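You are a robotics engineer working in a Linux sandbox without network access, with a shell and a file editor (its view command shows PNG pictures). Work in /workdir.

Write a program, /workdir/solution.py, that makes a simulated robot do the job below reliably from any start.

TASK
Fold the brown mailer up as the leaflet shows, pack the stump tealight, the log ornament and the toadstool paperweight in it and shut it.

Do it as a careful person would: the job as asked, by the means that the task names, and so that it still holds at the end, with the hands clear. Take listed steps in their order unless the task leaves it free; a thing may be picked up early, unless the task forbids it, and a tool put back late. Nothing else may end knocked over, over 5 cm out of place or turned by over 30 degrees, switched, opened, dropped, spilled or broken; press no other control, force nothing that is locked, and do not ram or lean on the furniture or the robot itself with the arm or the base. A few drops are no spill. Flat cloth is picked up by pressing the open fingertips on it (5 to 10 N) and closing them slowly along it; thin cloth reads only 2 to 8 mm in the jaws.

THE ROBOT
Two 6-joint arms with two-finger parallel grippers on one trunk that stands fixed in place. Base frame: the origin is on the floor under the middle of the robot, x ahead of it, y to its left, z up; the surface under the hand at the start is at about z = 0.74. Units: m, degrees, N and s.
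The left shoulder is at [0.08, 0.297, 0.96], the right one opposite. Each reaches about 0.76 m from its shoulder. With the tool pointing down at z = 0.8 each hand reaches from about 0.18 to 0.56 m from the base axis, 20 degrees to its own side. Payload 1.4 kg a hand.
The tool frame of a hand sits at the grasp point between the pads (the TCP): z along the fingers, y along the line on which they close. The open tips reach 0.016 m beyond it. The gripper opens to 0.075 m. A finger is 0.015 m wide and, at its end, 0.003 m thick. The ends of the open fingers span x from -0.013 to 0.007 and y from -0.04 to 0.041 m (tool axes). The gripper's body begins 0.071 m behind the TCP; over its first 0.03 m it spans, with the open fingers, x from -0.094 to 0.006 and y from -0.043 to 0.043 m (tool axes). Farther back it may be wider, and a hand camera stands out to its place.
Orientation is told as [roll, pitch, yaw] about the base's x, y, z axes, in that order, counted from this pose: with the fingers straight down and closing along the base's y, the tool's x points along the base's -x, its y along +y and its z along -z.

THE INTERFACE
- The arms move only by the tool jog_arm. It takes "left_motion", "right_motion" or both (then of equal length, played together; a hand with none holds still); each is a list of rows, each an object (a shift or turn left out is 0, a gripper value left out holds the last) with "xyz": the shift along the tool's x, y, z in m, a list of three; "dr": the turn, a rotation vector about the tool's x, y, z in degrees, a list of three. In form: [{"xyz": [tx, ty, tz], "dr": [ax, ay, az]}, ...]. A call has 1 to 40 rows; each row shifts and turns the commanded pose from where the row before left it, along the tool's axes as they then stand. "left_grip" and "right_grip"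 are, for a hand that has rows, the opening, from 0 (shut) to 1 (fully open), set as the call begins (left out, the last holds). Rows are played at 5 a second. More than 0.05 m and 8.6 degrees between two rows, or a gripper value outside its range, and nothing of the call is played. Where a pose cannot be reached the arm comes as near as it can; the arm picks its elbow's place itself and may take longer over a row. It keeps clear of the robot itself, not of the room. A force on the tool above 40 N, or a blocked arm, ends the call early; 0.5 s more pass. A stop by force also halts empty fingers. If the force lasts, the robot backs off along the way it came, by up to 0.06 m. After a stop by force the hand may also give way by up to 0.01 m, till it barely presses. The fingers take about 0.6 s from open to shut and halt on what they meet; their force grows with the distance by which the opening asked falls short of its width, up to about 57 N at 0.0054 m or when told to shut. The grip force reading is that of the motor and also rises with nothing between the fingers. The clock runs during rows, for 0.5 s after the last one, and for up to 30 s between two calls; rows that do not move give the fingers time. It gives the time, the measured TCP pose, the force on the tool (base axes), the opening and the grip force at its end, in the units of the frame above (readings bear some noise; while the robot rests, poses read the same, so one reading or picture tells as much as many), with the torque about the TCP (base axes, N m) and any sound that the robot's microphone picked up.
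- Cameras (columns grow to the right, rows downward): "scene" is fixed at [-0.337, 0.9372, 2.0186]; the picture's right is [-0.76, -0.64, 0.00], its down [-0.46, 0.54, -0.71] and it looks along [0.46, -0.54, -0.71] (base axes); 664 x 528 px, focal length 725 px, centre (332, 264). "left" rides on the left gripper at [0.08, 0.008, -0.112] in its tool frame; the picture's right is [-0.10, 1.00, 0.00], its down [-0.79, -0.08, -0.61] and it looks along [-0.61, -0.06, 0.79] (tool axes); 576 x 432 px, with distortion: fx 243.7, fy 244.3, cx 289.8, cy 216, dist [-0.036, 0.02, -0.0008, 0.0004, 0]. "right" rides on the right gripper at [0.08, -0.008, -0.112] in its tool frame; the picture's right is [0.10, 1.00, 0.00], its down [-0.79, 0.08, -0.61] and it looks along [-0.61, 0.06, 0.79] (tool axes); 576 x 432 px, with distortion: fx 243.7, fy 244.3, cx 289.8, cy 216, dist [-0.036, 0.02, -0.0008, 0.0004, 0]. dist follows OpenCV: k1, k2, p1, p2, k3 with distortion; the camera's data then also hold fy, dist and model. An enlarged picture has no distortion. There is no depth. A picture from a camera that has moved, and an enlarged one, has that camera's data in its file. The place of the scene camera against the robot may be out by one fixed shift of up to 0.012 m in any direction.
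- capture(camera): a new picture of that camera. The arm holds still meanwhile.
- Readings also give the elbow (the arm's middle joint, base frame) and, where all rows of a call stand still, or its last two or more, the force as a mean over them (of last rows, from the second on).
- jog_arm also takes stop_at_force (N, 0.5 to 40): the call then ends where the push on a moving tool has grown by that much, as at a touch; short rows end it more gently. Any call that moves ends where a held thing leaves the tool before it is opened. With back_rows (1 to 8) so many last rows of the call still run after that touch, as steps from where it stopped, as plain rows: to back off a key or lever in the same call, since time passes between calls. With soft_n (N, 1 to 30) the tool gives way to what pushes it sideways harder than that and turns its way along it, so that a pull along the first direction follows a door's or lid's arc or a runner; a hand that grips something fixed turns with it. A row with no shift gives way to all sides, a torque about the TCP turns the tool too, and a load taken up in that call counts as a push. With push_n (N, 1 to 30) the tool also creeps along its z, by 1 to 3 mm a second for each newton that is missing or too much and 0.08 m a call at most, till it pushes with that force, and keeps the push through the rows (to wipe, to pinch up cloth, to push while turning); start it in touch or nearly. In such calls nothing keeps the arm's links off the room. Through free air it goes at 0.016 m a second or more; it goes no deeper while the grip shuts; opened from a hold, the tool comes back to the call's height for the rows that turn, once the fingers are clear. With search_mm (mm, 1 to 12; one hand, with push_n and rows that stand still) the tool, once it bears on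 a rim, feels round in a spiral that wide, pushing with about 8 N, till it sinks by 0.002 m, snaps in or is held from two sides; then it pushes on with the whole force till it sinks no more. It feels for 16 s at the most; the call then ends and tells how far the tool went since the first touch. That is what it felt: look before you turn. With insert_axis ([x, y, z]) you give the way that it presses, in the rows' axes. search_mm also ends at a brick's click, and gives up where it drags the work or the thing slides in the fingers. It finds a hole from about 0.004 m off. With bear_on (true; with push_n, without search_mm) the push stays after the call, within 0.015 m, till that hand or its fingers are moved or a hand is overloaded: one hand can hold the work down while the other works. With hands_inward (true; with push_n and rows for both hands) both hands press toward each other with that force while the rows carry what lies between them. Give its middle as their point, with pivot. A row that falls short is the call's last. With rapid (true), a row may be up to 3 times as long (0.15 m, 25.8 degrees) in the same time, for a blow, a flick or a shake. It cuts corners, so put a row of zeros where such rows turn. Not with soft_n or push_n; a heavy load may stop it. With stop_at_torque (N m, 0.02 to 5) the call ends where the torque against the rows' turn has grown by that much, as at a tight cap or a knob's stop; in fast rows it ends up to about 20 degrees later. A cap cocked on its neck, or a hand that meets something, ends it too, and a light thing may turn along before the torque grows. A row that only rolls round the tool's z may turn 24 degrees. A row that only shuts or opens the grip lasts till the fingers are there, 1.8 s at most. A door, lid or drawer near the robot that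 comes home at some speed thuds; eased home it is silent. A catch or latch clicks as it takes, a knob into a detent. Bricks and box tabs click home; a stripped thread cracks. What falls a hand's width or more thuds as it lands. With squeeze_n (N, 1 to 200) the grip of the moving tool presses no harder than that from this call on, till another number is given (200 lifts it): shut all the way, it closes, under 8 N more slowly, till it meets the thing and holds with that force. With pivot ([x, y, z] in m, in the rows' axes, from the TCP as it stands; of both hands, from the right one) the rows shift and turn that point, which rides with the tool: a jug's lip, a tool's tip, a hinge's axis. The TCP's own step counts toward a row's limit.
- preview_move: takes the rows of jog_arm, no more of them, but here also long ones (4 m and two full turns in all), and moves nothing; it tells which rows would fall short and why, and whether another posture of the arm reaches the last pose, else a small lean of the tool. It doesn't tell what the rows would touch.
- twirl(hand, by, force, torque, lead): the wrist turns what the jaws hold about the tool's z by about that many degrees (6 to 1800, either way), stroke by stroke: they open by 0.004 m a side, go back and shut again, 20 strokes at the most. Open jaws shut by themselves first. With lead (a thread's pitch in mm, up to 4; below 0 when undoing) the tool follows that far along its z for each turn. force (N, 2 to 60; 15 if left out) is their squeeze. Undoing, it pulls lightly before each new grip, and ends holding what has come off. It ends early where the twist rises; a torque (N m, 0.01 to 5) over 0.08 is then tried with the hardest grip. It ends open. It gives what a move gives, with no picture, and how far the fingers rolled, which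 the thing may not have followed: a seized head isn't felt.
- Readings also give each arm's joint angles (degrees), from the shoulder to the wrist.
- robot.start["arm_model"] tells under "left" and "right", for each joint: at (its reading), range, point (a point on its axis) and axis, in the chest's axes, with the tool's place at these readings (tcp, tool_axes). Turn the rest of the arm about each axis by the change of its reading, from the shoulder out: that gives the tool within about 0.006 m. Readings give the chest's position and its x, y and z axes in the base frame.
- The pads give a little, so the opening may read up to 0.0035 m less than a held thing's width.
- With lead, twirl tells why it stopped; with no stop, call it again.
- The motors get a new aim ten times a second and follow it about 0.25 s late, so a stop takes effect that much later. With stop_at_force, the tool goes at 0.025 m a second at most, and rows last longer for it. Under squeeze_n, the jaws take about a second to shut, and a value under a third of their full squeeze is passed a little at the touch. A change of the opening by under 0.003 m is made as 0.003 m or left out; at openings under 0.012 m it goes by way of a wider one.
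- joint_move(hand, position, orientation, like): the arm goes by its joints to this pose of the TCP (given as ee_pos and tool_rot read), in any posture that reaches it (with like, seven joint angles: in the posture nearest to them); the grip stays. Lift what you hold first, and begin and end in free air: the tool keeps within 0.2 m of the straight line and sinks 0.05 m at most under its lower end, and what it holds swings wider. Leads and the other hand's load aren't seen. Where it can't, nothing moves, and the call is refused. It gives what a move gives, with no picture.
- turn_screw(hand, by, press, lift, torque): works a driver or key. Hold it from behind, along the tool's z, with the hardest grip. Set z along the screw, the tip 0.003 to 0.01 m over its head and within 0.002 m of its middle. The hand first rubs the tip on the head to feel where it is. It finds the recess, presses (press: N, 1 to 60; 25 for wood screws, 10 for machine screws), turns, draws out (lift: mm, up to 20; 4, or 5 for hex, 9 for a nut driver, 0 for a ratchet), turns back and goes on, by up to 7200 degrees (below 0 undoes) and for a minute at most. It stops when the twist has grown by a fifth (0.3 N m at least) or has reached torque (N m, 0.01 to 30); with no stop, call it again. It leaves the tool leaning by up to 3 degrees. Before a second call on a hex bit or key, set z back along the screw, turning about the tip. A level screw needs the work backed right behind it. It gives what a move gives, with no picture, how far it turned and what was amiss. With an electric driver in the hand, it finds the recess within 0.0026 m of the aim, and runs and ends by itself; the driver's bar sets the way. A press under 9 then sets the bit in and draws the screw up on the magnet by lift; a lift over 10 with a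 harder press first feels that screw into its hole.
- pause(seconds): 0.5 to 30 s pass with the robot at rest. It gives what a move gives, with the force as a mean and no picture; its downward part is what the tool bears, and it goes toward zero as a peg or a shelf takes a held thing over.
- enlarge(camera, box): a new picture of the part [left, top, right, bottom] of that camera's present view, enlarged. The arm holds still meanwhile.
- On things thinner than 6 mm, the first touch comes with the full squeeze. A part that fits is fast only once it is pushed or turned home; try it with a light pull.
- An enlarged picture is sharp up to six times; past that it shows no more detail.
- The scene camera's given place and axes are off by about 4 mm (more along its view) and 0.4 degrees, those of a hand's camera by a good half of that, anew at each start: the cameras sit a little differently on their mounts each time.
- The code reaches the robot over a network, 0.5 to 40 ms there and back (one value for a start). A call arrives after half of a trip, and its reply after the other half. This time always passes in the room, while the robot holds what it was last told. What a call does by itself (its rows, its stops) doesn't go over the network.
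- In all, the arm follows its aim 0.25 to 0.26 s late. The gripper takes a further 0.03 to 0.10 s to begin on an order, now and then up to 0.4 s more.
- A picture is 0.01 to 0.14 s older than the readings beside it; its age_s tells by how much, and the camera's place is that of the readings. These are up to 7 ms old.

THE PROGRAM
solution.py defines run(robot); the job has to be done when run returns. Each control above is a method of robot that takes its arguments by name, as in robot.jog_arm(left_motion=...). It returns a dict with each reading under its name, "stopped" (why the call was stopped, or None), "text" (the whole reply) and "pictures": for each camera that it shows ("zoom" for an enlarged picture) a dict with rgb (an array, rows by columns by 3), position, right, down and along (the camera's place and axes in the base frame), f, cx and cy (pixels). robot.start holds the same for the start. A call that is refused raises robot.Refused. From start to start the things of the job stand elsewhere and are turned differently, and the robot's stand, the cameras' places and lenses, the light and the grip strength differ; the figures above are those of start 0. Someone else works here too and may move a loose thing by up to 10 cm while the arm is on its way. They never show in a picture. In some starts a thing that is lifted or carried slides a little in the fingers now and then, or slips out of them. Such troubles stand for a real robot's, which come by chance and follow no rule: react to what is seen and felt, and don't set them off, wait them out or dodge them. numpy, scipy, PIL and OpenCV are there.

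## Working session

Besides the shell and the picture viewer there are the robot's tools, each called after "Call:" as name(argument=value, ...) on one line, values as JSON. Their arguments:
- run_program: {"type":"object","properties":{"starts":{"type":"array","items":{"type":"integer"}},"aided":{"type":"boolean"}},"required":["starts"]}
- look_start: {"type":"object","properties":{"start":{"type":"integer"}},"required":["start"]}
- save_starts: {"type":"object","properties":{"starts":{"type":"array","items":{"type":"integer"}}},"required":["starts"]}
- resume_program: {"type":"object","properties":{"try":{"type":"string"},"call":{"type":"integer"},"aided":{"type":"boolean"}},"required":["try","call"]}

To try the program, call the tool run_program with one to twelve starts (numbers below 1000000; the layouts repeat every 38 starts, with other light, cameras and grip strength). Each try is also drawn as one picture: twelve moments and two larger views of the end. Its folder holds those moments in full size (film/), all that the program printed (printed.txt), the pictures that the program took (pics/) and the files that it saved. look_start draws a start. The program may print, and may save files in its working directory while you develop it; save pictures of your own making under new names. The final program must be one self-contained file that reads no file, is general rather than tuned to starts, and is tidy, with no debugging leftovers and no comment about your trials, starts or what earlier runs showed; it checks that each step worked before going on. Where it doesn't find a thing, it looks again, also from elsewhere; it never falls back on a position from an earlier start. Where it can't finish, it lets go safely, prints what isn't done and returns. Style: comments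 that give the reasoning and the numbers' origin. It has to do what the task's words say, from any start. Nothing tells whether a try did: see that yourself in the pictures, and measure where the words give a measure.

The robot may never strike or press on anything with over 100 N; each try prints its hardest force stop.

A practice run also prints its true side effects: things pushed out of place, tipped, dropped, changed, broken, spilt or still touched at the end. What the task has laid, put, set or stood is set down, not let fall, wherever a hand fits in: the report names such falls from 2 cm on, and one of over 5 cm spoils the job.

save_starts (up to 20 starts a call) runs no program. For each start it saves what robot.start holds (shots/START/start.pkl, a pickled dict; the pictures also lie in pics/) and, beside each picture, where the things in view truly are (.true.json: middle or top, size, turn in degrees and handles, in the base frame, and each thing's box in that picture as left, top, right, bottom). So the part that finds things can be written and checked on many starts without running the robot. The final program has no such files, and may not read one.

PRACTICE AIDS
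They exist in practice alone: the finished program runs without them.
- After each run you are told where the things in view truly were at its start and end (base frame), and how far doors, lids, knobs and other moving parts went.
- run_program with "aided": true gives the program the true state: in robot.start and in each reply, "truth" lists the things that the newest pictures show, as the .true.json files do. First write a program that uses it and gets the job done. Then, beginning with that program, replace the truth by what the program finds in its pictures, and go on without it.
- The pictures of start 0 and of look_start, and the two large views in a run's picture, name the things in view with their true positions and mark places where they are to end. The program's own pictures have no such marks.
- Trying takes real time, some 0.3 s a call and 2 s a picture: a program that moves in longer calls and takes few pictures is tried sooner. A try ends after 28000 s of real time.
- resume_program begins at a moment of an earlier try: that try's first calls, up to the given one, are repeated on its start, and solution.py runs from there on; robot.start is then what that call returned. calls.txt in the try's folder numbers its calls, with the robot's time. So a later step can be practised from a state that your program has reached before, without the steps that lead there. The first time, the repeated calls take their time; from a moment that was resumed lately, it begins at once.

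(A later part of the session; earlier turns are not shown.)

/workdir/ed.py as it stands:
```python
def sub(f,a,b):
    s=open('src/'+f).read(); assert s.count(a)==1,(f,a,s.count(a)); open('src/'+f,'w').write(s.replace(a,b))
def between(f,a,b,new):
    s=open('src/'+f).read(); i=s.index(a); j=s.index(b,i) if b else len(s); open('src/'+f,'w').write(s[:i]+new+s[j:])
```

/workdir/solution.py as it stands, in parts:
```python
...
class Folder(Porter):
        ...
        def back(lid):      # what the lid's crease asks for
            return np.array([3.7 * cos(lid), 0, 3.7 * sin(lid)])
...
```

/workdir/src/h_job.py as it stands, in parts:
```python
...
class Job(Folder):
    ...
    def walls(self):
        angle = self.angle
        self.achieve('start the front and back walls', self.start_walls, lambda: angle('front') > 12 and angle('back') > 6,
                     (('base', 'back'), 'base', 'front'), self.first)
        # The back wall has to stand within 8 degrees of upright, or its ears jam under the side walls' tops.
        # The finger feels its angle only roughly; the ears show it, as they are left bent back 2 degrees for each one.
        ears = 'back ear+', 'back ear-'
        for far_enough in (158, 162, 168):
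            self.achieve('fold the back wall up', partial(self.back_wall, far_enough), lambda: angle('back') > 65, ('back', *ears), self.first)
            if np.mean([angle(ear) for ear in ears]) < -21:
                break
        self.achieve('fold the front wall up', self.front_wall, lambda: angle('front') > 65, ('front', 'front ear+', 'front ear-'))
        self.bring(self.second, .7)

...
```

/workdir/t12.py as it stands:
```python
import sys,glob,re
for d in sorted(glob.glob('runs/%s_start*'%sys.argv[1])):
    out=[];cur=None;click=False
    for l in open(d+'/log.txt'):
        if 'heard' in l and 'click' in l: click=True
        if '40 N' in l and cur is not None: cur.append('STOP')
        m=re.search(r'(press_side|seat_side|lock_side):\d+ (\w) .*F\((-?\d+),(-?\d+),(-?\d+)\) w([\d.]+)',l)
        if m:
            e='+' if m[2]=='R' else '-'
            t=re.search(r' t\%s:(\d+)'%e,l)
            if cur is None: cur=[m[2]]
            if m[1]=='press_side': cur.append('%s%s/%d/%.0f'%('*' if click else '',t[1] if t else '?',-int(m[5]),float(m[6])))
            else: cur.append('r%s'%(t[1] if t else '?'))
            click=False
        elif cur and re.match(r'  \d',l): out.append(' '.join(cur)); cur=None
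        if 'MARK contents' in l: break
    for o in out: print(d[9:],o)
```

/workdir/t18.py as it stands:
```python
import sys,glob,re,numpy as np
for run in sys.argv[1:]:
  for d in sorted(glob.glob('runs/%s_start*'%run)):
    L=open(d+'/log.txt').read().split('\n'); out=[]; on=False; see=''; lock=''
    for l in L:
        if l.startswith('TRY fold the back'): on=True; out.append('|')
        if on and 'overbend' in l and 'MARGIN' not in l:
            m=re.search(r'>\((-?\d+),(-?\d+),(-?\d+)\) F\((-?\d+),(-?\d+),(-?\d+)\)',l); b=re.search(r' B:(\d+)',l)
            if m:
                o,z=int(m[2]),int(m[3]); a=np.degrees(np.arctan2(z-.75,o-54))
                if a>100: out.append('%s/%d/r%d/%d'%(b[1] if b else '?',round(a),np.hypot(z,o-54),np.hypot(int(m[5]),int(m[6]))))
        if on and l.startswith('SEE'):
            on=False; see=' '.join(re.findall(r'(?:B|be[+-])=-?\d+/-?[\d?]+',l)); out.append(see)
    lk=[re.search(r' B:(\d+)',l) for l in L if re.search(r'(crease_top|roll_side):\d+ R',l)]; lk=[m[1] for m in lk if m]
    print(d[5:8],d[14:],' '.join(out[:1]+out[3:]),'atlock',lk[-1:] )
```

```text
truly, at the end (base frame, m): brown mailer middle [0.42, -0.006, 0.741], turned -91.0 degrees; brown mailer right wall top middle [0.419, -0.096, 0.8], turned to 93.3 degrees (shut 90.0, open 0.0); brown mailer left wall top middle [0.422, 0.084, 0.8], turned to 93.5 degrees (shut 90.0, open 0.0); brown mailer right outer wall middle [0.419, -0.099, 0.771], turned to 89.5 degrees (shut 90.0, open 0.0); brown mailer left outer wall middle [0.422, 0.088, 0.771], turned to 89.5 degrees (shut 90.0, open 0.0); brown mailer left front ear middle [0.391, 0.085, 0.77], turned to 89.5 degrees (shut 90.0, open 0.0); brown mailer right lid wing middle [0.42, -0.086, 0.777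], turned to 95.2 degrees (shut 90.0, open 0.0); brown mailer right inner wall middle [0.419, -0.092, 0.771], turned to 86.0 degrees (shut 90.0, open 0.0); brown mailer left lid wing middle [0.422, 0.074, 0.777], turned to 94.8 degrees (shut 90.0, open 0.0); brown mailer left inner wall middle [0.422, 0.081, 0.771], turned to 85.8 degrees (shut 90.0, open 0.0); brown mailer lid middle [0.421, -0.006, 0.798], turned to 91.4 degrees (shut 90.0, open 0.0); brown mailer front wall middle [0.366, -0.005, 0.771], turned to 89.3 degrees (shut 90.0, open 0.0); brown mailer tuck flap middle [0.369, -0.005, 0.77], turned to 88.2 degrees (shut 90.0, open 0.0); brown mailer back wall middle [0.474, -0.006, 0.771], turned to 91.1 degrees (shut 90.0, open 0.0)
truly, parts that move: brown mailer left inner wall turns from 90 (shut) to 0 (open) degrees: 0 at the start, 0 to 111.1 on the way, 85.8 at the end; brown mailer left wall top turns from 90 (shut) to 0 (open) degrees: 0 at the start, 0 to 98.1 on the way, 93.5 at the end; brown mailer left front ear turns from 90 (shut) to 0 (open) degrees: -0 at the start, -25 to 172 on the way, 89.5 at the end; brown mailer left outer wall turns from 90 (shut) to 0 (open) degrees: -0 at the start, -0 to 93.1 on the way, 89.5 at the end; brown mailer front wall turns from 90 (shut) to 0 (open) degrees: -0 at the start, -0.1 to 145.9 on the way, 89.3 at the end; brown mailer left back ear turns from 90 (shut) to 0 (open) degrees: 0 at the start, -74.9 to 172 on the way, 89.5 at the end; brown mailer right front ear turns from 90 (shut) to 0 (open) degrees: -0 at the start, -25 to 172 on the way, 89.5 at the end; brown mailer left lid wing turns from 90 (shut) to 0 (open) degrees: 0 at the start, 0 to 172 on the way, 94.8 at the end

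start 1017: the program ran to its end; ended at 681 s after 466 calls; force stops 0; side effects: none; picture: runs/067_start1017/film.png
truly, at the start (base frame, m): brown mailer middle [0.401, -0.056, 0.741], turned -80.0 degrees; stump tealight middle [0.538, 0.193, 0.75], turned -144.0 degrees; brown mailer inside top [0.405, -0.056, 0.743], turned -80.0 degrees; log ornament middle [0.515, 0.333, 0.75], turned -136.0 degrees; toadstool paperweight middle [0.597, -0.314, 0.75], turned -68.0 degrees; brown mailer front wall middle [0.319, -0.071, 0.741], turned to -0.0 degrees (shut 90.0, open 0.0); brown mailer left inner wall middle [0.368, 0.129, 0.741], turned to 0.0 degrees (shut 90.0, open 0.0); brown mailer left wall top middle [0.374, 0.097, 0.741], turned to 0.0 degrees (shut 90.0, open 0.0); brown mailer left front ear middle [0.3, 0.041, 0.741], turned to -0.0 degrees (shut 90.0, open 0.0); brown mailer left outer wall middle [0.379, 0.065, 0.741], turned to -0.0 degrees (shut 90.0, open 0.0); brown mailer right front ear middle [0.339, -0.182, 0.741], turned to -0.0 degrees (shut 90.0, open 0.0); brown mailer right outer wall middle [0.422, -0.177, 0.741], turned to -0.0 degrees (shut 90.0, open 0.0); brown mailer left back ear middle [0.462, 0.07, 0.741], turned to 0.0 degrees (shut 90.0, open 0.0); brown mailer right wall top middle [0.428, -0.21, 0.741], turned to 0.0 degrees (shut 90.0, open 0.0); brown mailer right inner wall middle [0.433, -0.242, 0.741], turned to 0.0 degrees (shut 90.0, open 0.0); brown mailer back wall middle [0.483, -0.042, 0.741], turned to -0.0 degrees (shut 90.0, open 0.0)
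truly, at the end (base frame, m): brown mailer middle [0.428, -0.018, 0.741], turned -90.0 degrees; brown mailer left wall top middle [0.428, 0.072, 0.8], turned to 93.4 degrees (shut 90.0, open 0.0); brown mailer right wall top middle [0.429, -0.108, 0.8], turned to 92.9 degrees (shut 90.0, open 0.0); brown mailer left outer wall middle [0.428, 0.076, 0.771], turned to 89.5 degrees (shut 90.0, open 0.0); brown mailer right outer wall middle [0.429, -0.111, 0.771], turned to 89.5 degrees (shut 90.0, open 0.0); brown mailer right front ear middle [0.398, -0.108, 0.77], turned to 89.5 degrees (shut 90.0, open 0.0); brown mailer left lid wing middle [0.429, 0.062, 0.777], turned to 95.4 degrees (shut 90.0, open 0.0); brown mailer left inner wall middle [0.428, 0.068, 0.771], turned to 85.9 degrees (shut 90.0, open 0.0); brown mailer right lid wing middle [0.429, -0.098, 0.777], turned to 95.1 degrees (shut 90.0, open 0.0); brown mailer right inner wall middle [0.429, -0.104, 0.771], turned to 86.4 degrees (shut 90.0, open 0.0); brown mailer lid middle [0.429, -0.018, 0.798], turned to 91.4 degrees (shut 90.0, open 0.0); brown mailer front wall middle [0.374, -0.018, 0.771], turned to 89.3 degrees (shut 90.0, open 0.0); brown mailer tuck flap middle [0.377, -0.018, 0.77], turned to 88.1 degrees (shut 90.0, open 0.0); brown mailer back wall middle [0.482, -0.018, 0.771], turned to 91.1 degrees (shut 90.0, open 0.0)
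truly, parts that move: brown mailer front wall turns from 90 (shut) to 0 (open) degrees: -0 at the start, -0.1 to 148.7 on the way, 89.3 at the end; brown mailer left inner wall turns from 90 (shut) to 0 (open) degrees: 0 at the start, 0 to 112.2 on the way, 85.9 at the end; brown mailer left wall top turns from 90 (shut) to 0 (open) degrees: 0 at the start, 0 to 98 on the way, 93.4 at the end; brown mailer left front ear turns from 90 (shut) to 0 (open) degrees: -0 at the start, -33 to 172 on the way, 89.5 at the end; brown mailer left outer wall turns from 90 (shut) to 0 (open) degrees: -0 at the start, -0 to 93.3 on the way, 89.5 at the end; brown mailer right front ear turns from 90 (shut) to 0 (open) degrees: -0 at the start, -33 to 172 on the way, 89.5 at the end; brown mailer right outer wall turns from 90 (shut) to 0 (open) degrees: -0 at the start, -0.1 to 94.6 on the way, 89.5 at the end; brown mailer left back ear turns from 90 (shut) to 0 (open) degrees: 0 at the start, -63.8 to 172 on the way, 89.5 at the end

start 1018: the program ran to its end; ended at 697 s after 467 calls; force stops 0; side effects: none; picture: runs/067_start1018/film.png
truly, at the start (base frame, m): brown mailer middle [0.455, 0.011, 0.741], turned -68.0 degrees; stump tealight middle [0.457, 0.375, 0.75], turned 141.0 degrees; brown mailer inside top [0.459, 0.012, 0.743], turned -68.0 degrees; log ornament middle [0.628, 0.319, 0.75], turned 9.0 degrees; toadstool paperweight middle [0.419, -0.224, 0.75], turned 82.0 degrees; brown mailer left inner wall middle [0.386, 0.186, 0.741], turned to 0.0 degrees (shut 90.0, open 0.0); brown mailer left wall top middle [0.398, 0.156, 0.741], turned to 0.0 degrees (shut 90.0, open 0.0); brown mailer left outer wall middle [0.41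, 0.125, 0.741], turned to -0.0 degrees (shut 90.0, open 0.0); brown mailer left front ear middle [0.337, 0.086, 0.741], turned to -0.0 degrees (shut 90.0, open 0.0); brown mailer left back ear middle [0.49, 0.147, 0.741], turned to 0.0 degrees (shut 90.0, open 0.0); brown mailer front wall middle [0.378, -0.02, 0.741], turned to 0.0 degrees (shut 90.0, open 0.0); brown mailer right front ear middle [0.421, -0.125, 0.741], turned to -0.0 degrees (shut 90.0, open 0.0); brown mailer left lid wing middle [0.571, 0.168, 0.741], turned to 0.0 degrees (shut 90.0, open 0.0); brown mailer back wall middle [0.533, 0.042, 0.741], turned to -0.0 degrees (shut 90.0, open 0.0); brown mailer right outer wall middle [0.501, -0.104, 0.741], turned to -0.0 degrees (shut 90.0, open 0.0); brown mailer right wall top middle [0.513, -0.134, 0.741], turned to 0.0 degrees (shut 90.0, open 0.0)
truly, at the end (base frame, m): brown mailer middle [0.436, -0.012, 0.741], turned -90.0 degrees; brown mailer right wall top middle [0.436, -0.102, 0.8], turned to 93.3 degrees (shut 90.0, open 0.0); brown mailer left wall top middle [0.437, 0.078, 0.8], turned to 93.4 degrees (shut 90.0, open 0.0); brown mailer right outer wall middle [0.436, -0.105, 0.771], turned to 89.5 degrees (shut 90.0, open 0.0); brown mailer left outer wall middle [0.437, 0.082, 0.771], turned to 89.5 degrees (shut 90.0, open 0.0); brown mailer right lid wing middle [0.437, -0.092, 0.777], turned to 94.9 degrees (shut 90.0, open 0.0); brown mailer right inner wall middle [0.436, -0.098, 0.771], turned to 86.0 degrees (shut 90.0, open 0.0); brown mailer left inner wall middle [0.437, 0.074, 0.771], turned to 85.9 degrees (shut 90.0, open 0.0); brown mailer left lid wing middle [0.438, 0.068, 0.777], turned to 95.6 degrees (shut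 90.0, open 0.0); brown mailer lid middle [0.437, -0.012, 0.798], turned to 91.4 degrees (shut 90.0, open 0.0); brown mailer front wall middle [0.382, -0.012, 0.771], turned to 89.3 degrees (shut 90.0, open 0.0); brown mailer tuck flap middle [0.385, -0.012, 0.77], turned to 88.1 degrees (shut 90.0, open 0.0); brown mailer back wall middle [0.49, -0.012, 0.771], turned to 91.1 degrees (shut 90.0, open 0.0)
truly, parts that move: brown mailer left inner wall turns from 90 (shut) to 0 (open) degrees: 0 at the start, 0 to 111.5 on the way, 85.9 at the end; brown mailer left wall top turns from 90 (shut) to 0 (open) degrees: 0 at the start, 0 to 98.9 on the way, 93.4 at the end; brown mailer left outer wall turns from 90 (shut) to 0 (open) degrees: -0 at the start, -0 to 93.2 on the way, 89.5 at the end; brown mailer left front ear turns from 90 (shut) to 0 (open) degrees: -0 at the start, -22.7 to 172 on the way, 89.5 at the end; brown mailer left back ear turns from 90 (shut) to 0 (open) degrees: 0 at the start, -47.7 to 172 on the way, 89.5 at the end; brown mailer front wall turns from 90 (shut) to 0 (open) degrees: 0 at the start, 0 to 145.5 on the way, 89.3 at the end; brown mailer right front ear turns from 90 (shut) to 0 (open) degrees: -0 at the start, -22.7 to 172 on the way, 89.5 at the end; brown mailer left lid wing turns from 90 (shut) to 0 (open) degrees: 0 at the start, 0 to 172 on the way, 95.6 at the end

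start 1019: the program ran to its end; ended at 707 s after 477 calls; force stops 0; side effects: none; picture: runs/067_start1019/film.png
truly, at the start (base frame, m): brown mailer middle [0.568, -0.049, 0.741], turned 106.0 degrees; stump tealight middle [0.609, 0.499, 0.75], turned -7.0 degrees; brown mailer inside top [0.565, -0.05, 0.743], turned 106.0 degrees; log ornament middle [0.501, 0.439, 0.75], turned 71.0 degrees; toadstool paperweight middle [0.503, -0.292, 0.75], turned 154.0 degrees; brown mailer right lid wing middle [0.381, 0.006, 0.741], turned to 0.0 degrees (shut 90.0, open 0.0); brown mailer right back ear middle [0.459, 0.039, 0.741], turned to 0.0 degrees (shut 90.0, open 0.0); brown mailer right inner wall middle [0.518, 0.133, 0.741], turned to 0.0 degrees (shut 90.0, open 0.0); brown mailer right wall top middle [0.526, 0.101, 0.741], turned to 0.0 degrees (shut 90.0, open 0.0); brown mailer left lid wing middle [0.437, -0.193, 0.741], turned to 0.0 degrees (shut 90.0, open 0.0); brown mailer right outer wall middle [0.535, 0.07, 0.741], turned to -0.0 degrees (shut 90.0, open 0.0); brown mailer tuck flap middle [0.334, -0.114, 0.741], turned to -0.0 degrees (shut 90.0, open 0.0); brown mailer lid middle [0.409, -0.093, 0.741], turned to -0.0 degrees (shut 90.0, open 0.0); resin scale middle [0.53, -0.72, 0.887], turned -90.0 degrees; brown mailer back wall middle [0.488, -0.071, 0.741], turned to -0.0 degrees (shut 90.0, open 0.0); brown mailer left back ear middle [0.52, -0.18, 0.741], turned to 0.0 degrees (shut 90.0, open 0.0)
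truly, at the end (base frame, m): brown mailer middle [0.437, 0.001, 0.741], turned -90.0 degrees; brown mailer right wall top middle [0.437, -0.089, 0.8], turned to 93.1 degrees (shut 90.0, open 0.0); brown mailer left wall top middle [0.437, 0.091, 0.8], turned to 93.6 degrees (shut 90.0, open 0.0); brown mailer left outer wall middle [0.437, 0.094, 0.771], turned to 89.5 degrees (shut 90.0, open 0.0); brown mailer right outer wall middle [0.437, -0.093, 0.771], turned to 89.5 degrees (shut 90.0, open 0.0); brown mailer left front ear middle [0.406, 0.091, 0.77], turned to 89.5 degrees (shut 90.0, open 0.0); brown mailer right front ear middle [0.407, -0.089, 0.77], turned to 89.5 degrees (shut 90.0, open 0.0); brown mailer left lid wing middle [0.438, 0.081, 0.777], turned to 95.1 degrees (shut 90.0, open 0.0); brown mailer left inner wall middle [0.437, 0.087, 0.771], turned to 85.7 degrees (shut 90.0, open 0.0); brown mailer right lid wing middle [0.438, -0.079, 0.777], turned to 95.0 degrees (shut 90.0, open 0.0); brown mailer right inner wall middle [0.437, -0.085, 0.771], turned to 86.2 degrees (shut 90.0, open 0.0); brown mailer lid middle [0.438, 0.001, 0.798], turned to 91.4 degrees (shut 90.0, open 0.0); brown mailer front wall middle [0.383, 0.001, 0.771], turned to 89.3 degrees (shut 90.0, open 0.0); brown mailer tuck flap middle [0.386, 0.001, 0.77], turned to 88.2 degrees (shut 90.0, open 0.0); brown mailer back wall middle [0.491, 0.001, 0.771], turned to 91.2 degrees (shut 90.0, open 0.0)
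truly, parts that move: brown mailer right lid wing turns from 90 (shut) to 0 (open) degrees: 0 at the start, 0 to 172 on the way, 95 at the end; brown mailer right back ear turns from 90 (shut) to 0 (open) degrees: 0 at the start, -67.5 to 169.6 on the way, 89.5 at the end; brown mailer right inner wall turns from 90 (shut) to 0 (open) degrees: 0 at the start, -0.1 to 111 on the way, 86.2 at the end; brown mailer right wall top turns from 90 (shut) to 0 (open) degrees: 0 at the start, 0 to 99.2 on the way, 93.1 at the end; brown mailer left lid wing turns from 90 (shut) to 0 (open) degrees: 0 at the start, 0 to 172 on the way, 95.1 at the end; brown mailer right outer wall turns from 90 (shut) to 0 (open) degrees: -0 at the start, -0.1 to 92.7 on the way, 89.5 at the end; brown mailer tuck flap turns from 90 (shut) to 0 (open) degrees: -0 at the start, -0.4 to 128.4 on the way, 88.2 at the end; brown mailer lid turns from 90 (shut) to 0 (open) degrees: -0 at the start, -38.9 to 91.4 on the way, 91.4 at the end

start 1020: the program ran to its end; ended at 656 s after 432 calls; force stops 0; side effects: none; picture: runs/067_start1020/film.png
truly, at the start (base frame, m): brown mailer middle [0.447, 0.039, 0.741], turned 24.0 degrees; stump tealight middle [0.404, 0.362, 0.75], turned 43.0 degrees; brown mailer inside top [0.446, 0.042, 0.743], turned 24.0 degrees; log ornament middle [0.491, 0.398, 0.75], turned -55.0 degrees; toadstool paperweight middle [0.363, -0.155, 0.75], turned -134.0 degrees; brown mailer left inner wall middle [0.276, -0.038, 0.741], turned to -0.0 degrees (shut 90.0, open 0.0); brown mailer left wall top middle [0.305, -0.025, 0.741], turned to -0.0 degrees (shut 90.0, open 0.0); brown mailer tuck flap middle [0.347, 0.261, 0.741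], turned to -0.0 degrees (shut 90.0, open 0.0); brown mailer lid middle [0.379, 0.19, 0.741], turned to -0.0 degrees (shut 90.0, open 0.0); brown mailer left outer wall middle [0.335, -0.012, 0.741], turned to -0.0 degrees (shut 90.0, open 0.0); brown mailer left lid wing middle [0.285, 0.148, 0.741], turned to 0.0 degrees (shut 90.0, open 0.0); brown mailer left front ear middle [0.377, -0.083, 0.741], turned to -0.0 degrees (shut 90.0, open 0.0); brown mailer left back ear middle [0.31, 0.067, 0.741], turned to 0.0 degrees (shut 90.0, open 0.0); brown mailer back wall middle [0.413, 0.115, 0.741], turned to -0.0 degrees (shut 90.0, open 0.0); brown mailer right lid wing middle [0.474, 0.233, 0.741], turned to 0.0 degrees (shut 90.0, open 0.0); brown mailer right back ear middle [0.517, 0.16, 0.741], turned to 0.0 degrees (shut 90.0, open 0.0)
truly, at the end (base frame, m): brown mailer middle [0.432, -0.009, 0.741], turned -91.0 degrees; brown mailer left wall top middle [0.433, 0.081, 0.8], turned to 93.6 degrees (shut 90.0, open 0.0); brown mailer right wall top middle [0.43, -0.099, 0.8], turned to 93.1 degrees (shut 90.0, open 0.0); brown mailer left outer wall middle [0.433, 0.085, 0.771], turned to 89.5 degrees (shut 90.0, open 0.0); brown mailer left front ear middle [0.402, 0.082, 0.77], turned to 89.5 degrees (shut 90.0, open 0.0); brown mailer right outer wall middle [0.43, -0.102, 0.771], turned to 89.5 degrees (shut 90.0, open 0.0); brown mailer left lid wing middle [0.434, 0.072, 0.777], turned to 94.5 degrees (shut 90.0, open 0.0); brown mailer left inner wall middle [0.433, 0.078, 0.771], turned to 85.7 degrees (shut 90.0, open 0.0); brown mailer right lid wing middle [0.431, -0.089, 0.777], turned to 94.5 degrees (shut 90.0, open 0.0); brown mailer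 right inner wall middle [0.431, -0.095, 0.771], turned to 86.2 degrees (shut 90.0, open 0.0); brown mailer lid middle [0.432, -0.009, 0.798], turned to 91.4 degrees (shut 90.0, open 0.0); brown mailer front wall middle [0.377, -0.008, 0.771], turned to 89.2 degrees (shut 90.0, open 0.0); brown mailer tuck flap middle [0.38, -0.008, 0.77], turned to 88.2 degrees (shut 90.0, open 0.0); brown mailer back wall middle [0.485, -0.01, 0.771], turned to 91.2 degrees (shut 90.0, open 0.0)
truly, parts that move: brown mailer left inner wall turns from 90 (shut) to 0 (open) degrees: -0 at the start, -0 to 111.7 on the way, 85.7 at the end; brown mailer left wall top turns from 90 (shut) to 0 (open) degrees: -0 at the start, -0 to 98 on the way, 93.6 at the end; brown mailer tuck flap turns from 90 (shut) to 0 (open) degrees: -0 at the start, -0 to 127 on the way, 88.2 at the end; brown mailer lid turns from 90 (shut) to 0 (open) degrees: -0 at the start, -38 to 91.4 on the way, 91.4 at the end; brown mailer left outer wall turns from 90 (shut) to 0 (open) degrees: -0 at the start, -0.1 to 93.1 on the way, 89.5 at the end; brown mailer left lid wing turns from 90 (shut) to 0 (open) degrees: 0 at the start, 0 to 172 on the way, 94.5 at the end; brown mailer left front ear turns from 90 (shut) to 0 (open) degrees: -0 at the start, -20.7 to 172 on the way, 89.5 at the end; brown mailer left back ear turns from 90 (shut) to 0 (open) degrees: 0 at the start, -66.1 to 172 on the way, 89.5 at the end

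start 1021: the program ran to its end; ended at 744 s after 502 calls; force stops 0; side effects: none; picture: runs/067_start1021/film.png
truly, at the start (base frame, m): brown mailer middle [0.298, -0.093, 0.741], turned -82.0 degrees; stump tealight middle [0.362, 0.397, 0.75], turned 108.0 degrees; brown mailer inside top [0.302, -0.092, 0.743], turned -82.0 degrees; log ornament middle [0.243, 0.233, 0.75], turned -168.0 degrees; toadstool paperweight middle [0.488, -0.28, 0.75], turned -67.0 degrees; brown mailer right outer wall middle [0.315, -0.214, 0.741], turned to -0.0 degrees (shut 90.0, open 0.0); brown mailer back wall middle [0.38, -0.081, 0.741], turned to -0.0 degrees (shut 90.0, open 0.0); brown mailer front wall middle [0.215, -0.105, 0.741], turned to 0.0 degrees (shut 90.0, open 0.0); brown mailer right back ear middle [0.395, -0.193, 0.741], turned to 0.0 degrees (shut 90.0, open 0.0); brown mailer right front ear middle [0.233, -0.217, 0.741], turned to -0.0 degrees (shut 90.0, open 0.0); brown mailer right wall top middle [0.32, -0.247, 0.741], turned to 0.0 degrees (shut 90.0, open 0.0); brown mailer left inner wall middle [0.271, 0.093, 0.741], turned to 0.0 degrees (shut 90.0, open 0.0); brown mailer right inner wall middle [0.325, -0.279, 0.741], turned to 0.0 degrees (shut 90.0, open 0.0); brown mailer left wall top middle [0.275, 0.061, 0.741], turned to 0.0 degrees (shut 90.0, open 0.0); brown mailer left outer wall middle [0.28, 0.029, 0.741], turned to -0.0 degrees (shut 90.0, open 0.0); brown mailer lid middle [0.461, -0.069, 0.741], turned to -0.0 degrees (shut 90.0, open 0.0)
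truly, at the end (base frame, m): brown mailer middle [0.433, -0.005, 0.741], turned -90.0 degrees; brown mailer right wall top middle [0.433, -0.095, 0.8], turned to 92.9 degrees (shut 90.0, open 0.0); brown mailer left wall top middle [0.433, 0.085, 0.8], turned to 93.6 degrees (shut 90.0, open 0.0); brown mailer right outer wall middle [0.433, -0.099, 0.771], turned to 89.5 degrees (shut 90.0, open 0.0); brown mailer right lid wing middle [0.434, -0.085, 0.777], turned to 94.9 degrees (shut 90.0, open 0.0); brown mailer right inner wall middle [0.433, -0.092, 0.771], turned to 86.4 degrees (shut 90.0, open 0.0); brown mailer left outer wall middle [0.433, 0.088, 0.771], turned to 89.5 degrees (shut 90.0, open 0.0); brown mailer left front ear middle [0.403, 0.085, 0.77], turned to 89.5 degrees (shut 90.0, open 0.0); brown mailer left lid wing middle [0.434, 0.075, 0.777], turned to 94.6 degrees (shut 90.0, open 0.0); brown mailer left inner wall middle [0.433, 0.081, 0.771], turned to 85.7 degrees (shut 90.0, open 0.0); brown mailer lid middle [0.434, -0.005, 0.798], turned to 91.4 degrees (shut 90.0, open 0.0); brown mailer front wall middle [0.379, -0.005, 0.771], turned to 89.3 degrees (shut 90.0, open 0.0); brown mailer tuck flap middle [0.382, -0.005, 0.77], turned to 88.2 degrees (shut 90.0, open 0.0); brown mailer back wall middle [0.487, -0.005, 0.771], turned to 91.2 degrees (shut 90.0, open 0.0); mailer leaflet middle [0.689, -0.021, 0.873], turned -82.0 degrees
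truly, parts that move: brown mailer right outer wall turns from 90 (shut) to 0 (open) degrees: -0 at the start, -0 to 93.3 on the way, 89.5 at the end; brown mailer back wall turns from 90 (shut) to 0 (open) degrees: -0 at the start, -0 to 155.6 on the way, 91.2 at the end; brown mailer front wall turns from 90 (shut) to 0 (open) degrees: 0 at the start, -0.6 to 145.1 on the way, 89.3 at the end; brown mailer right back ear turns from 90 (shut) to 0 (open) degrees: 0 at the start, -59.8 to 169.5 on the way, 89.5 at the end; brown mailer right front ear turns from 90 (shut) to 0 (open) degrees: -0 at the start, -22.2 to 172 on the way, 89.5 at the end; brown mailer right wall top turns from 90 (shut) to 0 (open) degrees: 0 at the start, -0.3 to 98.5 on the way, 92.9 at the end; brown mailer left inner wall turns from 90 (shut) to 0 (open) degrees: 0 at the start, -1.1 to 111.1 on the way, 85.7 at the end; brown mailer right inner wall turns from 90 (shut) to 0 (open) degrees: 0 at the start, 0 to 112 on the way, 86.4 at the end

start 1022: the program ran to its end; ended at 830 s after 562 calls; force stops 0; side effects: none; picture: runs/067_start1022/film.png
truly, at the start (base frame, m): brown mailer middle [0.386, -0.025, 0.741], turned 74.0 degrees; stump tealight middle [0.261, 0.418, 0.75], turned -98.0 degrees; brown mailer inside top [0.382, -0.024, 0.743], turned 74.0 degrees; log ornament middle [0.481, 0.246, 0.75], turned 140.0 degrees; toadstool paperweight middle [0.308, -0.333, 0.75], turned 98.0 degrees; brown mailer right back ear middle [0.337, 0.106, 0.741], turned to 0.0 degrees (shut 90.0, open 0.0); brown mailer right lid wing middle [0.254, 0.119, 0.741], turned to 0.0 degrees (shut 90.0, open 0.0); brown mailer right inner wall middle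 [0.436, 0.156, 0.741], turned to 0.0 degrees (shut 90.0, open 0.0); brown mailer right wall top middle [0.428, 0.125, 0.741], turned to 0.0 degrees (shut 90.0, open 0.0); brown mailer left back ear middle [0.276, -0.113, 0.741], turned to 0.0 degrees (shut 90.0, open 0.0); brown mailer left outer wall middle [0.353, -0.144, 0.741], turned to -0.0 degrees (shut 90.0, open 0.0); brown mailer left wall top middle [0.344, -0.175, 0.741], turned to 0.0 degrees (shut 90.0, open 0.0); brown mailer right outer wall middle [0.419, 0.093, 0.741], turned to -0.0 degrees (shut 90.0, open 0.0); brown mailer left inner wall middle [0.335, -0.206, 0.741], turned to 0.0 degrees (shut 90.0, open 0.0); brown mailer back wall middle [0.305, -0.003, 0.741], turned to -0.0 degrees (shut 90.0, open 0.0); brown mailer left lid wing middle [0.198, -0.081, 0.741], turned to 0.0 degrees (shut 90.0, open 0.0)
truly, at the end (base frame, m): brown mailer middle [0.442, -0.003, 0.741], turned -86.0 degrees; brown mailer left wall top middle [0.435, 0.087, 0.8], turned to 93.6 degrees (shut 90.0, open 0.0); brown mailer right wall top middle [0.449, -0.093, 0.8], turned to 93.2 degrees (shut 90.0, open 0.0); brown mailer left outer wall middle [0.435, 0.09, 0.771], turned to 89.5 degrees (shut 90.0, open 0.0); brown mailer right front ear middle [0.418, -0.096, 0.77], turned to 89.5 degrees (shut 90.0, open 0.0); brown mailer right outer wall middle [0.449, -0.097, 0.771], turned to 89.5 degrees (shut 90.0, open 0.0); brown mailer left lid wing middle [0.437, 0.076, 0.777], turned to 95.3 degrees (shut 90.0, open 0.0); brown mailer left inner wall middle [0.435, 0.083, 0.771], turned to 85.7 degrees (shut 90.0, open 0.0); brown mailer right inner wall middle [0.449, -0.09, 0.771], turned to 86.1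 degrees (shut 90.0, open 0.0); brown mailer right lid wing middle [0.449, -0.082, 0.777], turned to 98.0 degrees (shut 90.0, open 0.0); brown mailer lid middle [0.442, -0.003, 0.798], turned to 91.5 degrees (shut 90.0, open 0.0); brown mailer front wall middle [0.388, -0.008, 0.771], turned to 89.4 degrees (shut 90.0, open 0.0); brown mailer tuck flap middle [0.391, -0.007, 0.77], turned to 88.0 degrees (shut 90.0, open 0.0); brown mailer back wall middle [0.495, 0.001, 0.771], turned to 91.0 degrees (shut 90.0, open 0.0); mailer leaflet middle [0.695, -0.061, 0.873], turned -88.0 degrees
truly, parts that move: brown mailer right back ear turns from 90 (shut) to 0 (open) degrees: 0 at the start, -76.6 to 172 on the way, 89.5 at the end; brown mailer right lid wing turns from 90 (shut) to 0 (open) degrees: 0 at the start, 0 to 172 on the way, 98 at the end; brown mailer right inner wall turns from 90 (shut) to 0 (open) degrees: 0 at the start, 0 to 111.3 on the way, 86.1 at the end; brown mailer right wall top turns from 90 (shut) to 0 (open) degrees: 0 at the start, -0.3 to 98.7 on the way, 93.2 at the end; brown mailer left back ear turns from 90 (shut) to 0 (open) degrees: 0 at the start, -76.6 to 172 on the way, 89.5 at the end; brown mailer left outer wall turns from 90 (shut) to 0 (open) degrees: -0 at the start, -0 to 94.2 on the way, 89.5 at the end; brown mailer left wall top turns from 90 (shut) to 0 (open) degrees: 0 at the start, -3.4 to 98.3 on the way, 93.6 at the end; brown mailer right outer wall turns from 90 (shut) to 0 (open) degrees: -0 at the start, -0 to 94.5 on the way, 89.5 at the end
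```

```bash
cd /workdir; ./S 067; python3 t12.py 067; python3 t18.py 067
```

```text
067_start1005 [set_up#0] park:toa [walls#75] [all_ears#142] [outer_walls#174] [inner_walls#210] CC x2 [contents#282] pack:stu pack:log pack:toa [wings#349] [lid#405] DONE 455 670s F:89 B:91 lid:91 tuck:88 fe+:90 be+:90 w+:95 o+:90 t+:93 i+:86 fe-:90 be-:90 w-:95 o-:90 t-:94 i-:86
067_start1007 [set_up#0] park:stu park:toa [walls#90] [all_ears#158] [outer_walls#190] [inner_walls#226] CC x2 [contents#291] pack:stu park:log pack:log pack:toa [wings#371] [lid#420] DONE 466 690s F:89 B:91 lid:91 tuck:88 fe+:90 be+:90 w+:95 o+:90 t+:93 i+:86 fe-:90 be-:90 w-:94 o-:90 t-:94 i-:86
067_start1013 [set_up#0] park:toa [walls#101] LOWBACK [all_ears#185] [outer_walls#217] [inner_walls#253] CC x2 [contents#318] pack:stu park:log pack:log pack:toa [wings#399] [lid#451] DONE 505 754s F:89 B:91 lid:91 tuck:88 fe+:90 be+:90 w+:94 o+:90 t+:93 i+:86 fe-:90 be-:90 w-:95 o-:90 t-:93 i-:86
067_start1014 [set_up#0] park:toa see#72:c99(2,-3,11) see#85:c99(1,-7,13) [walls#98] [all_ears#184] [outer_walls#216] [inner_walls#252] CC x2 [contents#317] pack:stu pack:log pack:toa [wings#382] [lid#434] DONE 480 728s F:89 B:91 lid:91 tuck:88 fe+:90 be+:90 w+:95 o+:90 t+:93 i+:86 fe-:90 be-:90 w-:95 o-:90 t-:93 i-:86
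067_start1015 [set_up#0] park:stu park:toa [walls#109] [all_ears#177] [outer_walls#209] [inner_walls#245] CC RETRY(inner 1#311) CC [contents#335] pack:stu pack:log pack:toa [wings#403] [lid#464] DONE 510 749s F:89 B:91 lid:91 tuck:88 fe+:90 be+:90 w+:95 o+:90 t+:93 i+:86 fe-:90 be-:90 w-:95 o-:90 t-:93 i-:86
067_start1016 [set_up#0] park:log park:toa [walls#104] LOWBACK [all_ears#188] [outer_walls#220] [inner_walls#256] CC x2 [contents#321] pack:stu pack:log pack:toa [wings#386] [lid#440] DONE 486 722s F:89 B:91 lid:91 tuck:88 fe+:90 be+:90 w+:95 o+:90 t+:93 i+:86 fe-:90 be-:90 w-:95 o-:90 t-:94 i-:86
067_start1017 [set_up#0] park:stu [walls#102] [all_ears#168] [outer_walls#200] [inner_walls#236] CC x2 [contents#301] pack:stu pack:log pack:toa [wings#372] [lid#420] DONE 466 680s F:89 B:91 lid:91 tuck:88 fe+:90 be+:90 w+:95 o+:90 t+:93 i+:86 fe-:90 be-:90 w-:95 o-:90 t-:93 i-:86
067_start1018 [set_up#0] park:toa [walls#98] [all_ears#166] [outer_walls#198] [inner_walls#234] CC x2 #292:left hand out of reach: row 1 (row 1: arm can't take that pose from this posture; short by 0.0  WD(lock_side) [contents#305] pack:stu pack:log pack:toa [wings#370] [lid#420] DONE 467 696s F:89 B:91 lid:91 tuck:88 fe+:90 be+:90 w+:95 o+:90 t+:93 i+:86 fe-:90 be-:90 w-:96 o-:90 t-:93 i-:86
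067_start1019 [set_up#0] park:toa [walls#89] LOWBACK [all_ears#172] [outer_walls#204] [inner_walls#240] CC x2 [contents#305] pack:stu pack:log pack:toa [wings#375] [lid#431] DONE 477 706s F:89 B:91 lid:91 tuck:88 fe+:90 be+:90 w+:95 o+:90 t+:93 i+:86 fe-:90 be-:90 w-:95 o-:90 t-:94 i-:86
067_start1020 [set_up#0] park:toa [walls#73] margin(shift_box left -99) [all_ears#142] [outer_walls#174] see#182:c89(-1,0,0) [inner_walls#210] CC x2 [contents#275] pack:stu pack:log pack:toa [wings#336] [lid#388] DONE 432 655s F:89 B:91 lid:91 tuck:88 fe+:90 be+:90 w+:94 o+:90 t+:93 i+:86 fe-:90 be-:90 w-:94 o-:90 t-:94 i-:86
067_start1021 [set_up#0] park:toa park:log see#91:c99(-7,7,-11) [walls#106] WD(start_walls) RETRY(front 1#129) [all_ears#196] [outer_walls#228] see#244:c92(0,0,0) see#254:c92(-1,0,0) [inner_walls#264] CC x2 [contents#331] pack:stu pack:log pack:toa [wings#395] [lid#456] DONE 502 743s F:89 B:91 lid:91 tuck:88 fe+:90 be+:90 w+:95 o+:90 t+:93 i+:86 fe-:90 be-:90 w-:95 o-:90 t-:94 i-:86
067_start1022 [set_up#0] park:log see#74:c99(4,-12,13) see#87:c99(2,-10,12) [walls#100] WD(start_walls) RETRY(front 1#123) LOWBACK [all_ears#210] [outer_walls#242] see#276:c92(1,1,-1) [inner_walls#278] CC RETRY(inner 1#344) CC [contents#369] park:stu pack:stu pack:log pack:toa [wings#459] [lid#514] DONE 562 829s F:89 B:91 lid:92 tuck:88 fe+:90 be+:90 w+:98 o+:90 t+:93 i+:86 fe-:90 be-:90 w-:95 o-:90 t-:94 i-:86
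start1005 R 90/1/43 68/3/10 68/29/10 68/29/10 68/28/10 *85/25/11 85/2/11 r85 r95 r95 r95 r?
start1005 L 99/3/44 70/3/11 70/27/10 70/26/10 70/26/10 70/28/10 71/30/10 72/32/10 *84/30/12 85/2/11 r85 r95 r95 r95 r?
start1007 R 96/2/44 69/3/11 69/30/10 *84/26/12 84/7/12 r84 r95 r95 r95 r95
start1007 L 98/1/44 68/3/10 69/28/10 *86/25/11 86/6/12 r86 r95 r95 r95 r?
start1013 R 98/0/43 69/3/11 70/29/11 *86/25/12 87/8/13 r87 r95 r95 r95 r?
start1013 L 98/2/44 69/3/11 70/30/11 *82/26/12 83/6/12 r84 r95 r95 r95 r?
start1014 R 98/3/44 69/4/11 69/26/10 *82/24/12 82/7/12 r83 r95 r95 r94 r?
start1014 L 79/1/42 69/3/11 72/28/11 *84/25/12 85/8/12 r85 r95 r95 r95 r?
start1015 R 99/2/42 69/4/11 69/28/10 *84/24/12 85/5/12 r85 r95 r95 r95 r95
start1015 L 98/1/44 68/3/10 68/29/10 68/28/10 69/28/10 69/28/10 69/31/10 70/34/10 70/6/10 r70 r?
start1015 L 68/1/44 66/3/10 66/30/10 *82/26/10 82/10/11 r83 r95 r95 r95 r?
start1016 R 98/1/44 69/3/10 69/27/10 *84/25/11 84/5/11 r84 r95 r95 r94 r?
start1016 L 92/-1/44 69/3/11 69/29/10 *87/27/12 87/6/12 r87 r95 r95 r95 r?
start1017 R 94/2/44 69/2/10 69/29/10 *85/26/11 85/6/11 r85 r95 r95 r95 r?
start1017 L 80/1/44 68/3/11 68/28/11 *87/27/13 87/6/13 r87 r95 r95 r95 r?
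start1018 R 98/0/44 70/3/11 71/30/10 *86/26/12 86/6/13 r86 r95 r95 r94 r?
start1018 L 98/1/44 68/3/10 69/27/10 69/27/10 *85/28/11 85/7/11 r85 r95 r95 r95
start1019 R 99/1/44 69/3/11 69/29/10 *92/25/12 92/6/12 r92 r95 r95 r95 r?
start1019 L 98/0/44 69/3/10 69/27/10 *83/25/12 83/6/12 r83 r95 r95 r95 r?
start1020 R 98/2/44 68/3/10 72/28/10 *85/24/12 86/5/12 r86 r95 r95 r95 r?
start1020 L 91/-1/44 68/3/10 69/30/10 *84/27/12 84/7/12 r84 r95 r95 r94 r94
start1021 R 92/1/44 68/3/11 68/26/10 68/26/10 *85/26/12 86/8/12 r85 r95 r95 r94 r?
start1021 L 98/2/44 69/3/11 69/27/10 69/27/10 *86/25/12 87/5/12 r87 r95 r95 r95 r?
start1022 R 91/0/44 69/3/11 69/29/10 *84/26/12 84/8/12 r85 r95 r95 r94 r?
start1022 L 82/0/44 67/3/10 67/27/10 67/28/10 68/30/10 68/31/10 69/33/10 69/34/10 78/6/11 r78 r?
start1022 L 78/0/44 74/2/10 74/28/10 74/28/10 *94/27/11 94/8/11 r93 r95 r95 r94 r?
067 1005 | 145/149/r53/11 148/154/r52/17 151/156/r52/18 155/160/r52/17 B=86/85 be+=-25/-26 be-=-23/-26 atlock ['84']
067 1007 | 145/147/r50/12 148/151/r49/18 151/153/r49/17 155/157/r50/18 158/161/r49/20 B=82/87 be+=-33/-33 be-=-33/-33 atlock ['86']
067 1013 | 146/146/r54/14 149/150/r53/16 B=79/80 be+=-11/-15 be-=-12/-15 | 142/140/r47/4 146/145/r46/8 148/148/r46/13 151/152/r45/17 154/155/r45/17 158/159/r45/19 159/160/r44/19 160/162/r45/24 B=84/92 be+=-25/-37 be-=-29/-37 atlock ['91']
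067 1014 | 143/148/r36/15 146/154/r37/18 148/155/r36/22 149/157/r36/23 151/160/r36/25 B=84/84 be+=-21/-20 be-=-16/-20 | 142/142/r46/3 145/146/r46/8 149/151/r44/13 151/155/r44/16 154/158/r44/18 157/161/r43/19 B=87/90 be+=-30/-30 be-=-23/-30 atlock ['89']
067 1015 | 146/147/r51/14 150/150/r51/18 153/154/r50/18 155/156/r50/18 159/160/r50/20 B=85/88 be+=-29/-34 be-=-32/-34 atlock ['86']
067 1016 | 143/144/r31/16 146/148/r31/20 B=79/78 be+=-8/-9 be-=-20/-9 | 140/139/r46/5 144/143/r45/8 148/148/r44/15 150/151/r43/21 155/155/r43/21 158/159/r43/20 160/160/r42/22 160/162/r42/23 B=88/92 be+=-29/-37 be-=-32/-37 atlock ['91']
067 1017 | 148/148/r54/14 151/153/r54/19 157/158/r54/18 B=82/85 be+=-26/-30 be-=-28/-30 atlock ['85']
067 1018 | 143/145/r32/17 146/149/r31/18 148/151/r31/23 148/152/r30/25 150/155/r31/25 152/156/r30/28 B=86/86 be+=-24/-23 be-=-20/-23 atlock ['86']
067 1019 | 143/149/r35/18 B=80/75 be+=-16/-5 be-=-5/-5 | 138/138/r44/6 142/144/r43/10 146/149/r42/15 149/153/r42/18 151/156/r42/18 155/160/r41/19 158/163/r42/20 B=88/89 be+=-14/-32 be-=-33/-32 atlock ['89']
067 1020 | 144/145/r33/18 147/148/r33/20 148/150/r32/24 150/152/r33/25 152/154/r32/24 154/155/r32/26 158/159/r32/28 B=88/89 be+=-29/-32 be-=-33/-32 atlock ['89']
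067 1021 | 145/147/r48/13 148/150/r47/18 150/152/r47/18 152/156/r47/19 156/159/r47/19 B=85/86 be+=-24/-28 be-=-29/-28 atlock ['86']
067 1022 | 143/142/r29/19 145/143/r29/21 147/146/r29/26 B=78/80 be+=-12/-11 be-=-10/-11 | 140/137/r48/7 145/142/r47/12 148/145/r46/16 152/149/r45/22 156/154/r46/18 159/157/r44/23 160/158/r45/24 160/158/r44/23 161/158/r44/27 B=87/93 be+=-40/-39 be-=-44/-39 atlock ['91']
```

```bash
cd /workdir; grep -n -B8 -A14 "#292" runs/067_start1018/log.txt | cut -c1-330 | sed -E 's/(fe|be|o|i)[+-]:-?[0-9]+ ?//g'; grep -B3 -A12 "RETRY\|TRY roll the inner walls down 0 2[78]" runs/067_start1015/log.txt | head -0; ./G 067_start1021 'TRY start' 22 | cut -c1-170
```

```text
240-  438s press_side:285 L (-44,145,-65)>(30,90,12) F(8,-6,-27) w9.9 | F:89 t+:94 t-:69 (432,-7,-91,0)
241-  439s press_side:286 L (-44,145,-65)>(30,90,12) F(7,-5,-27) w9.9 | F:89 t+:94 t-:69 (432,-7,-91,0)
242-!! #287 jog_arm 5 heard: click, click
243-  441s press_side:287 L (-51,149,-70)>(30,91,10) F(5,-2,-28) w10.9 | F:89 t+:94 t-:85 (432,-7,-91,0)
244-  442s press_side:288 L (21,101,1)>(35,89,20) F(5,-3,-7) w11.2 | F:89 t+:94 t-:85 (432,-7,-91,0)
245-  444s seat_side:289 L (21,101,1)>(36,90,20) F(3,-2,-6) w17.3 | F:89 t+:94 t-:85 (432,-7,-91,0)
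246-  446s seat_side:290 L (-38,141,-60)>(33,91,14) F(4,-1,-26) w17.3 | F:89 t+:94 t-:95 (432,-7,-91,0)
247-  448s seat_side:291 L (21,101,1)>(36,91,20) F(2,1,-4) w17.3 | F:89 t+:94 t-:95 (432,-7,-91,0)
248:!! #292 jog_arm 2 left hand out of reach, approached as far as the arm can: row 1 (row 1: the arm can't take that pose from this posture; short by 0.0 m and 5.0 degrees)
249-  450s lock_side:293 L (39,89,22)>(38,90,22) F(1,0,0) w30.3 | F:90 t+:94 t-:95 (432,-7,-91,0)
250-!! WITHDRAW ['act:2187', 'lock_side:1790', 'move:2159', 'move:854']
251-  452s withdraw:295 L (38,90,22)>(38,90,22) F(0,0,0) w46.2 | F:90 t+:94 t-:95 (432,-7,-91,0)
252-  453s withdraw:296 L (32,90,26)>(33,90,25) F(-3,2,3) w46.2 | F:90 t+:94 t-:94 (432,-7,-91,0)
253-  454s withdraw:297 L (32,90,114)>(33,92,111) F(1,0,2) w46.2 | F:90 t+:94 t-:94 (432,-7,-91,0)
254-  456s withdraw:299 R (-56,47,22)>(-55,46,24) F(0,0,0) w18.4 | F:90 t+:94 t-:94 (432,-6,-91,0)
255-  457s withdraw:300 R (-56,47,22)>(-55,46,24) F(0,0,0) w18.4 | F:90 t+:94 t-:94 (432,-6,-91,0)
256-  459s withdraw:301 R (-56,47,110)>(-57,47,106) F(0,0,1) w18.4 | F:90 t+:94 t-:94 (432,-6,-91,0)
257-  461s stand_by:302 L (-27,220,200)>(-27,223,200) F(4,1,2) w46.2 R (-33,220,200)>(-34,218,198) F(0,0,0) w18.4 | t+:94 t-:94 (432,-6,-91,0)
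258-SEE 303  0.42 0.43 0.58 card99 (433,-6,-91) moved (4,-3,-2) o-=90/90 | err 
259-MARK contents 305 461s
260-PACK stump tealight (457,378,0)
261-  465s travel:306 L (18,385,68)>(20,383,70) F(1,0,-2) w75.1 | F:90 t+:94 t-:94 (432,-6,-91,0)
262-  466s take:308 L (17,384,29)>(18,384,31) F(0,0,-1) w75.1 | F:90 t+:94 (432,-6,-91,0) s(457,375,750,141,0) l(628,319,750,9,0) t(401,-362,750,81,0)
TRY start the front and back walls 0 106
start_walls:107 L (-28,72,14)>(-30,72,15) F(1,-1,-2) w60.5  (354,-34,-5,0)
start_walls:108 L (-72,97,-34)>(-33,72,3) F(2,-4,-21) w60.5  (354,-34,-5,0)
SEE 109  0.72 0.68 card99 (348,-31,-5) moved (0,1,0) base=-1/0 B=0/0 err 
catch_edge:111 R (-28,107,16)>(-28,107,18) F(2,-1,-2) w24.9  (354,-34,-5,0)
catch_edge:112 R (-30,110,2)>(-29,108,4) F(1,-2,-5) w24.9  (354,-34,-5,0)
catch_edge:113 R (-15,57,25)>(-28,97,6) F(0,-10,0) w25.8  (354,-34,-5,0)
start_walls:114 R (-27,8,134)>(-28,11,134) F(1,-2,1) w24.9 base:5 B:5 (354,-34,-5,5)
start_walls:115 R (-28,104,94)>(-29,105,93) F(-2,2,0) w24.9 base:5 B:5 (354,-34,-5,5)
SEE 116  0.82 0.69 card99 (348,-32,-5) moved (0,-1,0) base=4/5 B=4/5 err 
!! WITHDRAW ['achieve:1943', 'act:2187', 'start_walls:1547']
withdraw:119 R (-29,105,93)>(-30,104,93) F(0,0,0) w40.9 base:5 B:5 (354,-34,-5,5)
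withdraw:120 R (-29,119,119)>(-31,119,116) F(0,-1,0) w40.9 base:5 B:5 (354,-34,-5,5)
withdraw:121 R (-29,119,119)>(-31,119,116) F(0,0,0) w40.9 base:5 B:5 (354,-34,-5,5)
withdraw:123 L (-33,72,3)>(-31,72,6) F(-1,0,-1) w75.0 base:6 B:6 (357,-35,-5,6)
withdraw:124 L (-33,72,4)>(-31,72,6) F(1,0,0) w75.0 base:6 B:6 (357,-35,-5,6)
withdraw:125 L (-33,72,109)>(-33,73,106) F(-1,-1,2) w75.0 base:6 B:6 (357,-35,-5,6)
stand_by:126 L (-28,218,200)>(-32,219,197) F(3,2,1) w75.0 R (12,220,200)>(12,217,197) F(0,1,0) w40.9 base:6 B:6 (357,-35,-5,6)
SEE 127  0.72 0.68 0.66 card99 (352,-32,-5) moved (4,0,0) base=5/6 B=5/6 F=-1/-1 err 
TRY start the front and back walls 1 129
start_walls:130 L (-28,72,14)>(-26,72,15) F(0,-1,-2) w59.9 base:6 B:6 (357,-35,-5,6)
start_walls:131 L (-73,96,-35)>(-30,72,3) F(-1,-5,-21) w59.9 base:6 B:6 (357,-35,-5,6)
SEE 132  0.73 0.63 card99 (352,-33,-5) moved (0,-1,0) base=5/6 B=5/6 err 
```

```bash
cd /workdir; cat > /tmp/e2.py <<'E'
exec(open('ed.py').read())
sub('h_job.py',"""        # The back wall has to stand within 8 degrees of upright, or its ears jam under the side walls' tops.
        # The finger feels its angle only roughly; the ears show it, as they are left bent back 2 degrees for each one.
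""","""        # The back wall has to stand within 7 degrees of upright, or its ears jam under the side walls' tops. That
        # takes a bend to 153 degrees. The finger feels this only roughly, but it leaves the ears 21 degrees back.
""")
E
python3 /tmp/e2.py; ./build.sh; cp -r src src_068; cp solution.py final_068.py; grep -c "" solution.py; grep -nE "open\(|pickle|truth|Lab|UNTIL" solution.py; python3 -m pyflakes solution.py 2>&1 | head; awk 'length>150' solution.py | wc -l
```

```text
2106
python3.13: No module named pyflakes
0
```

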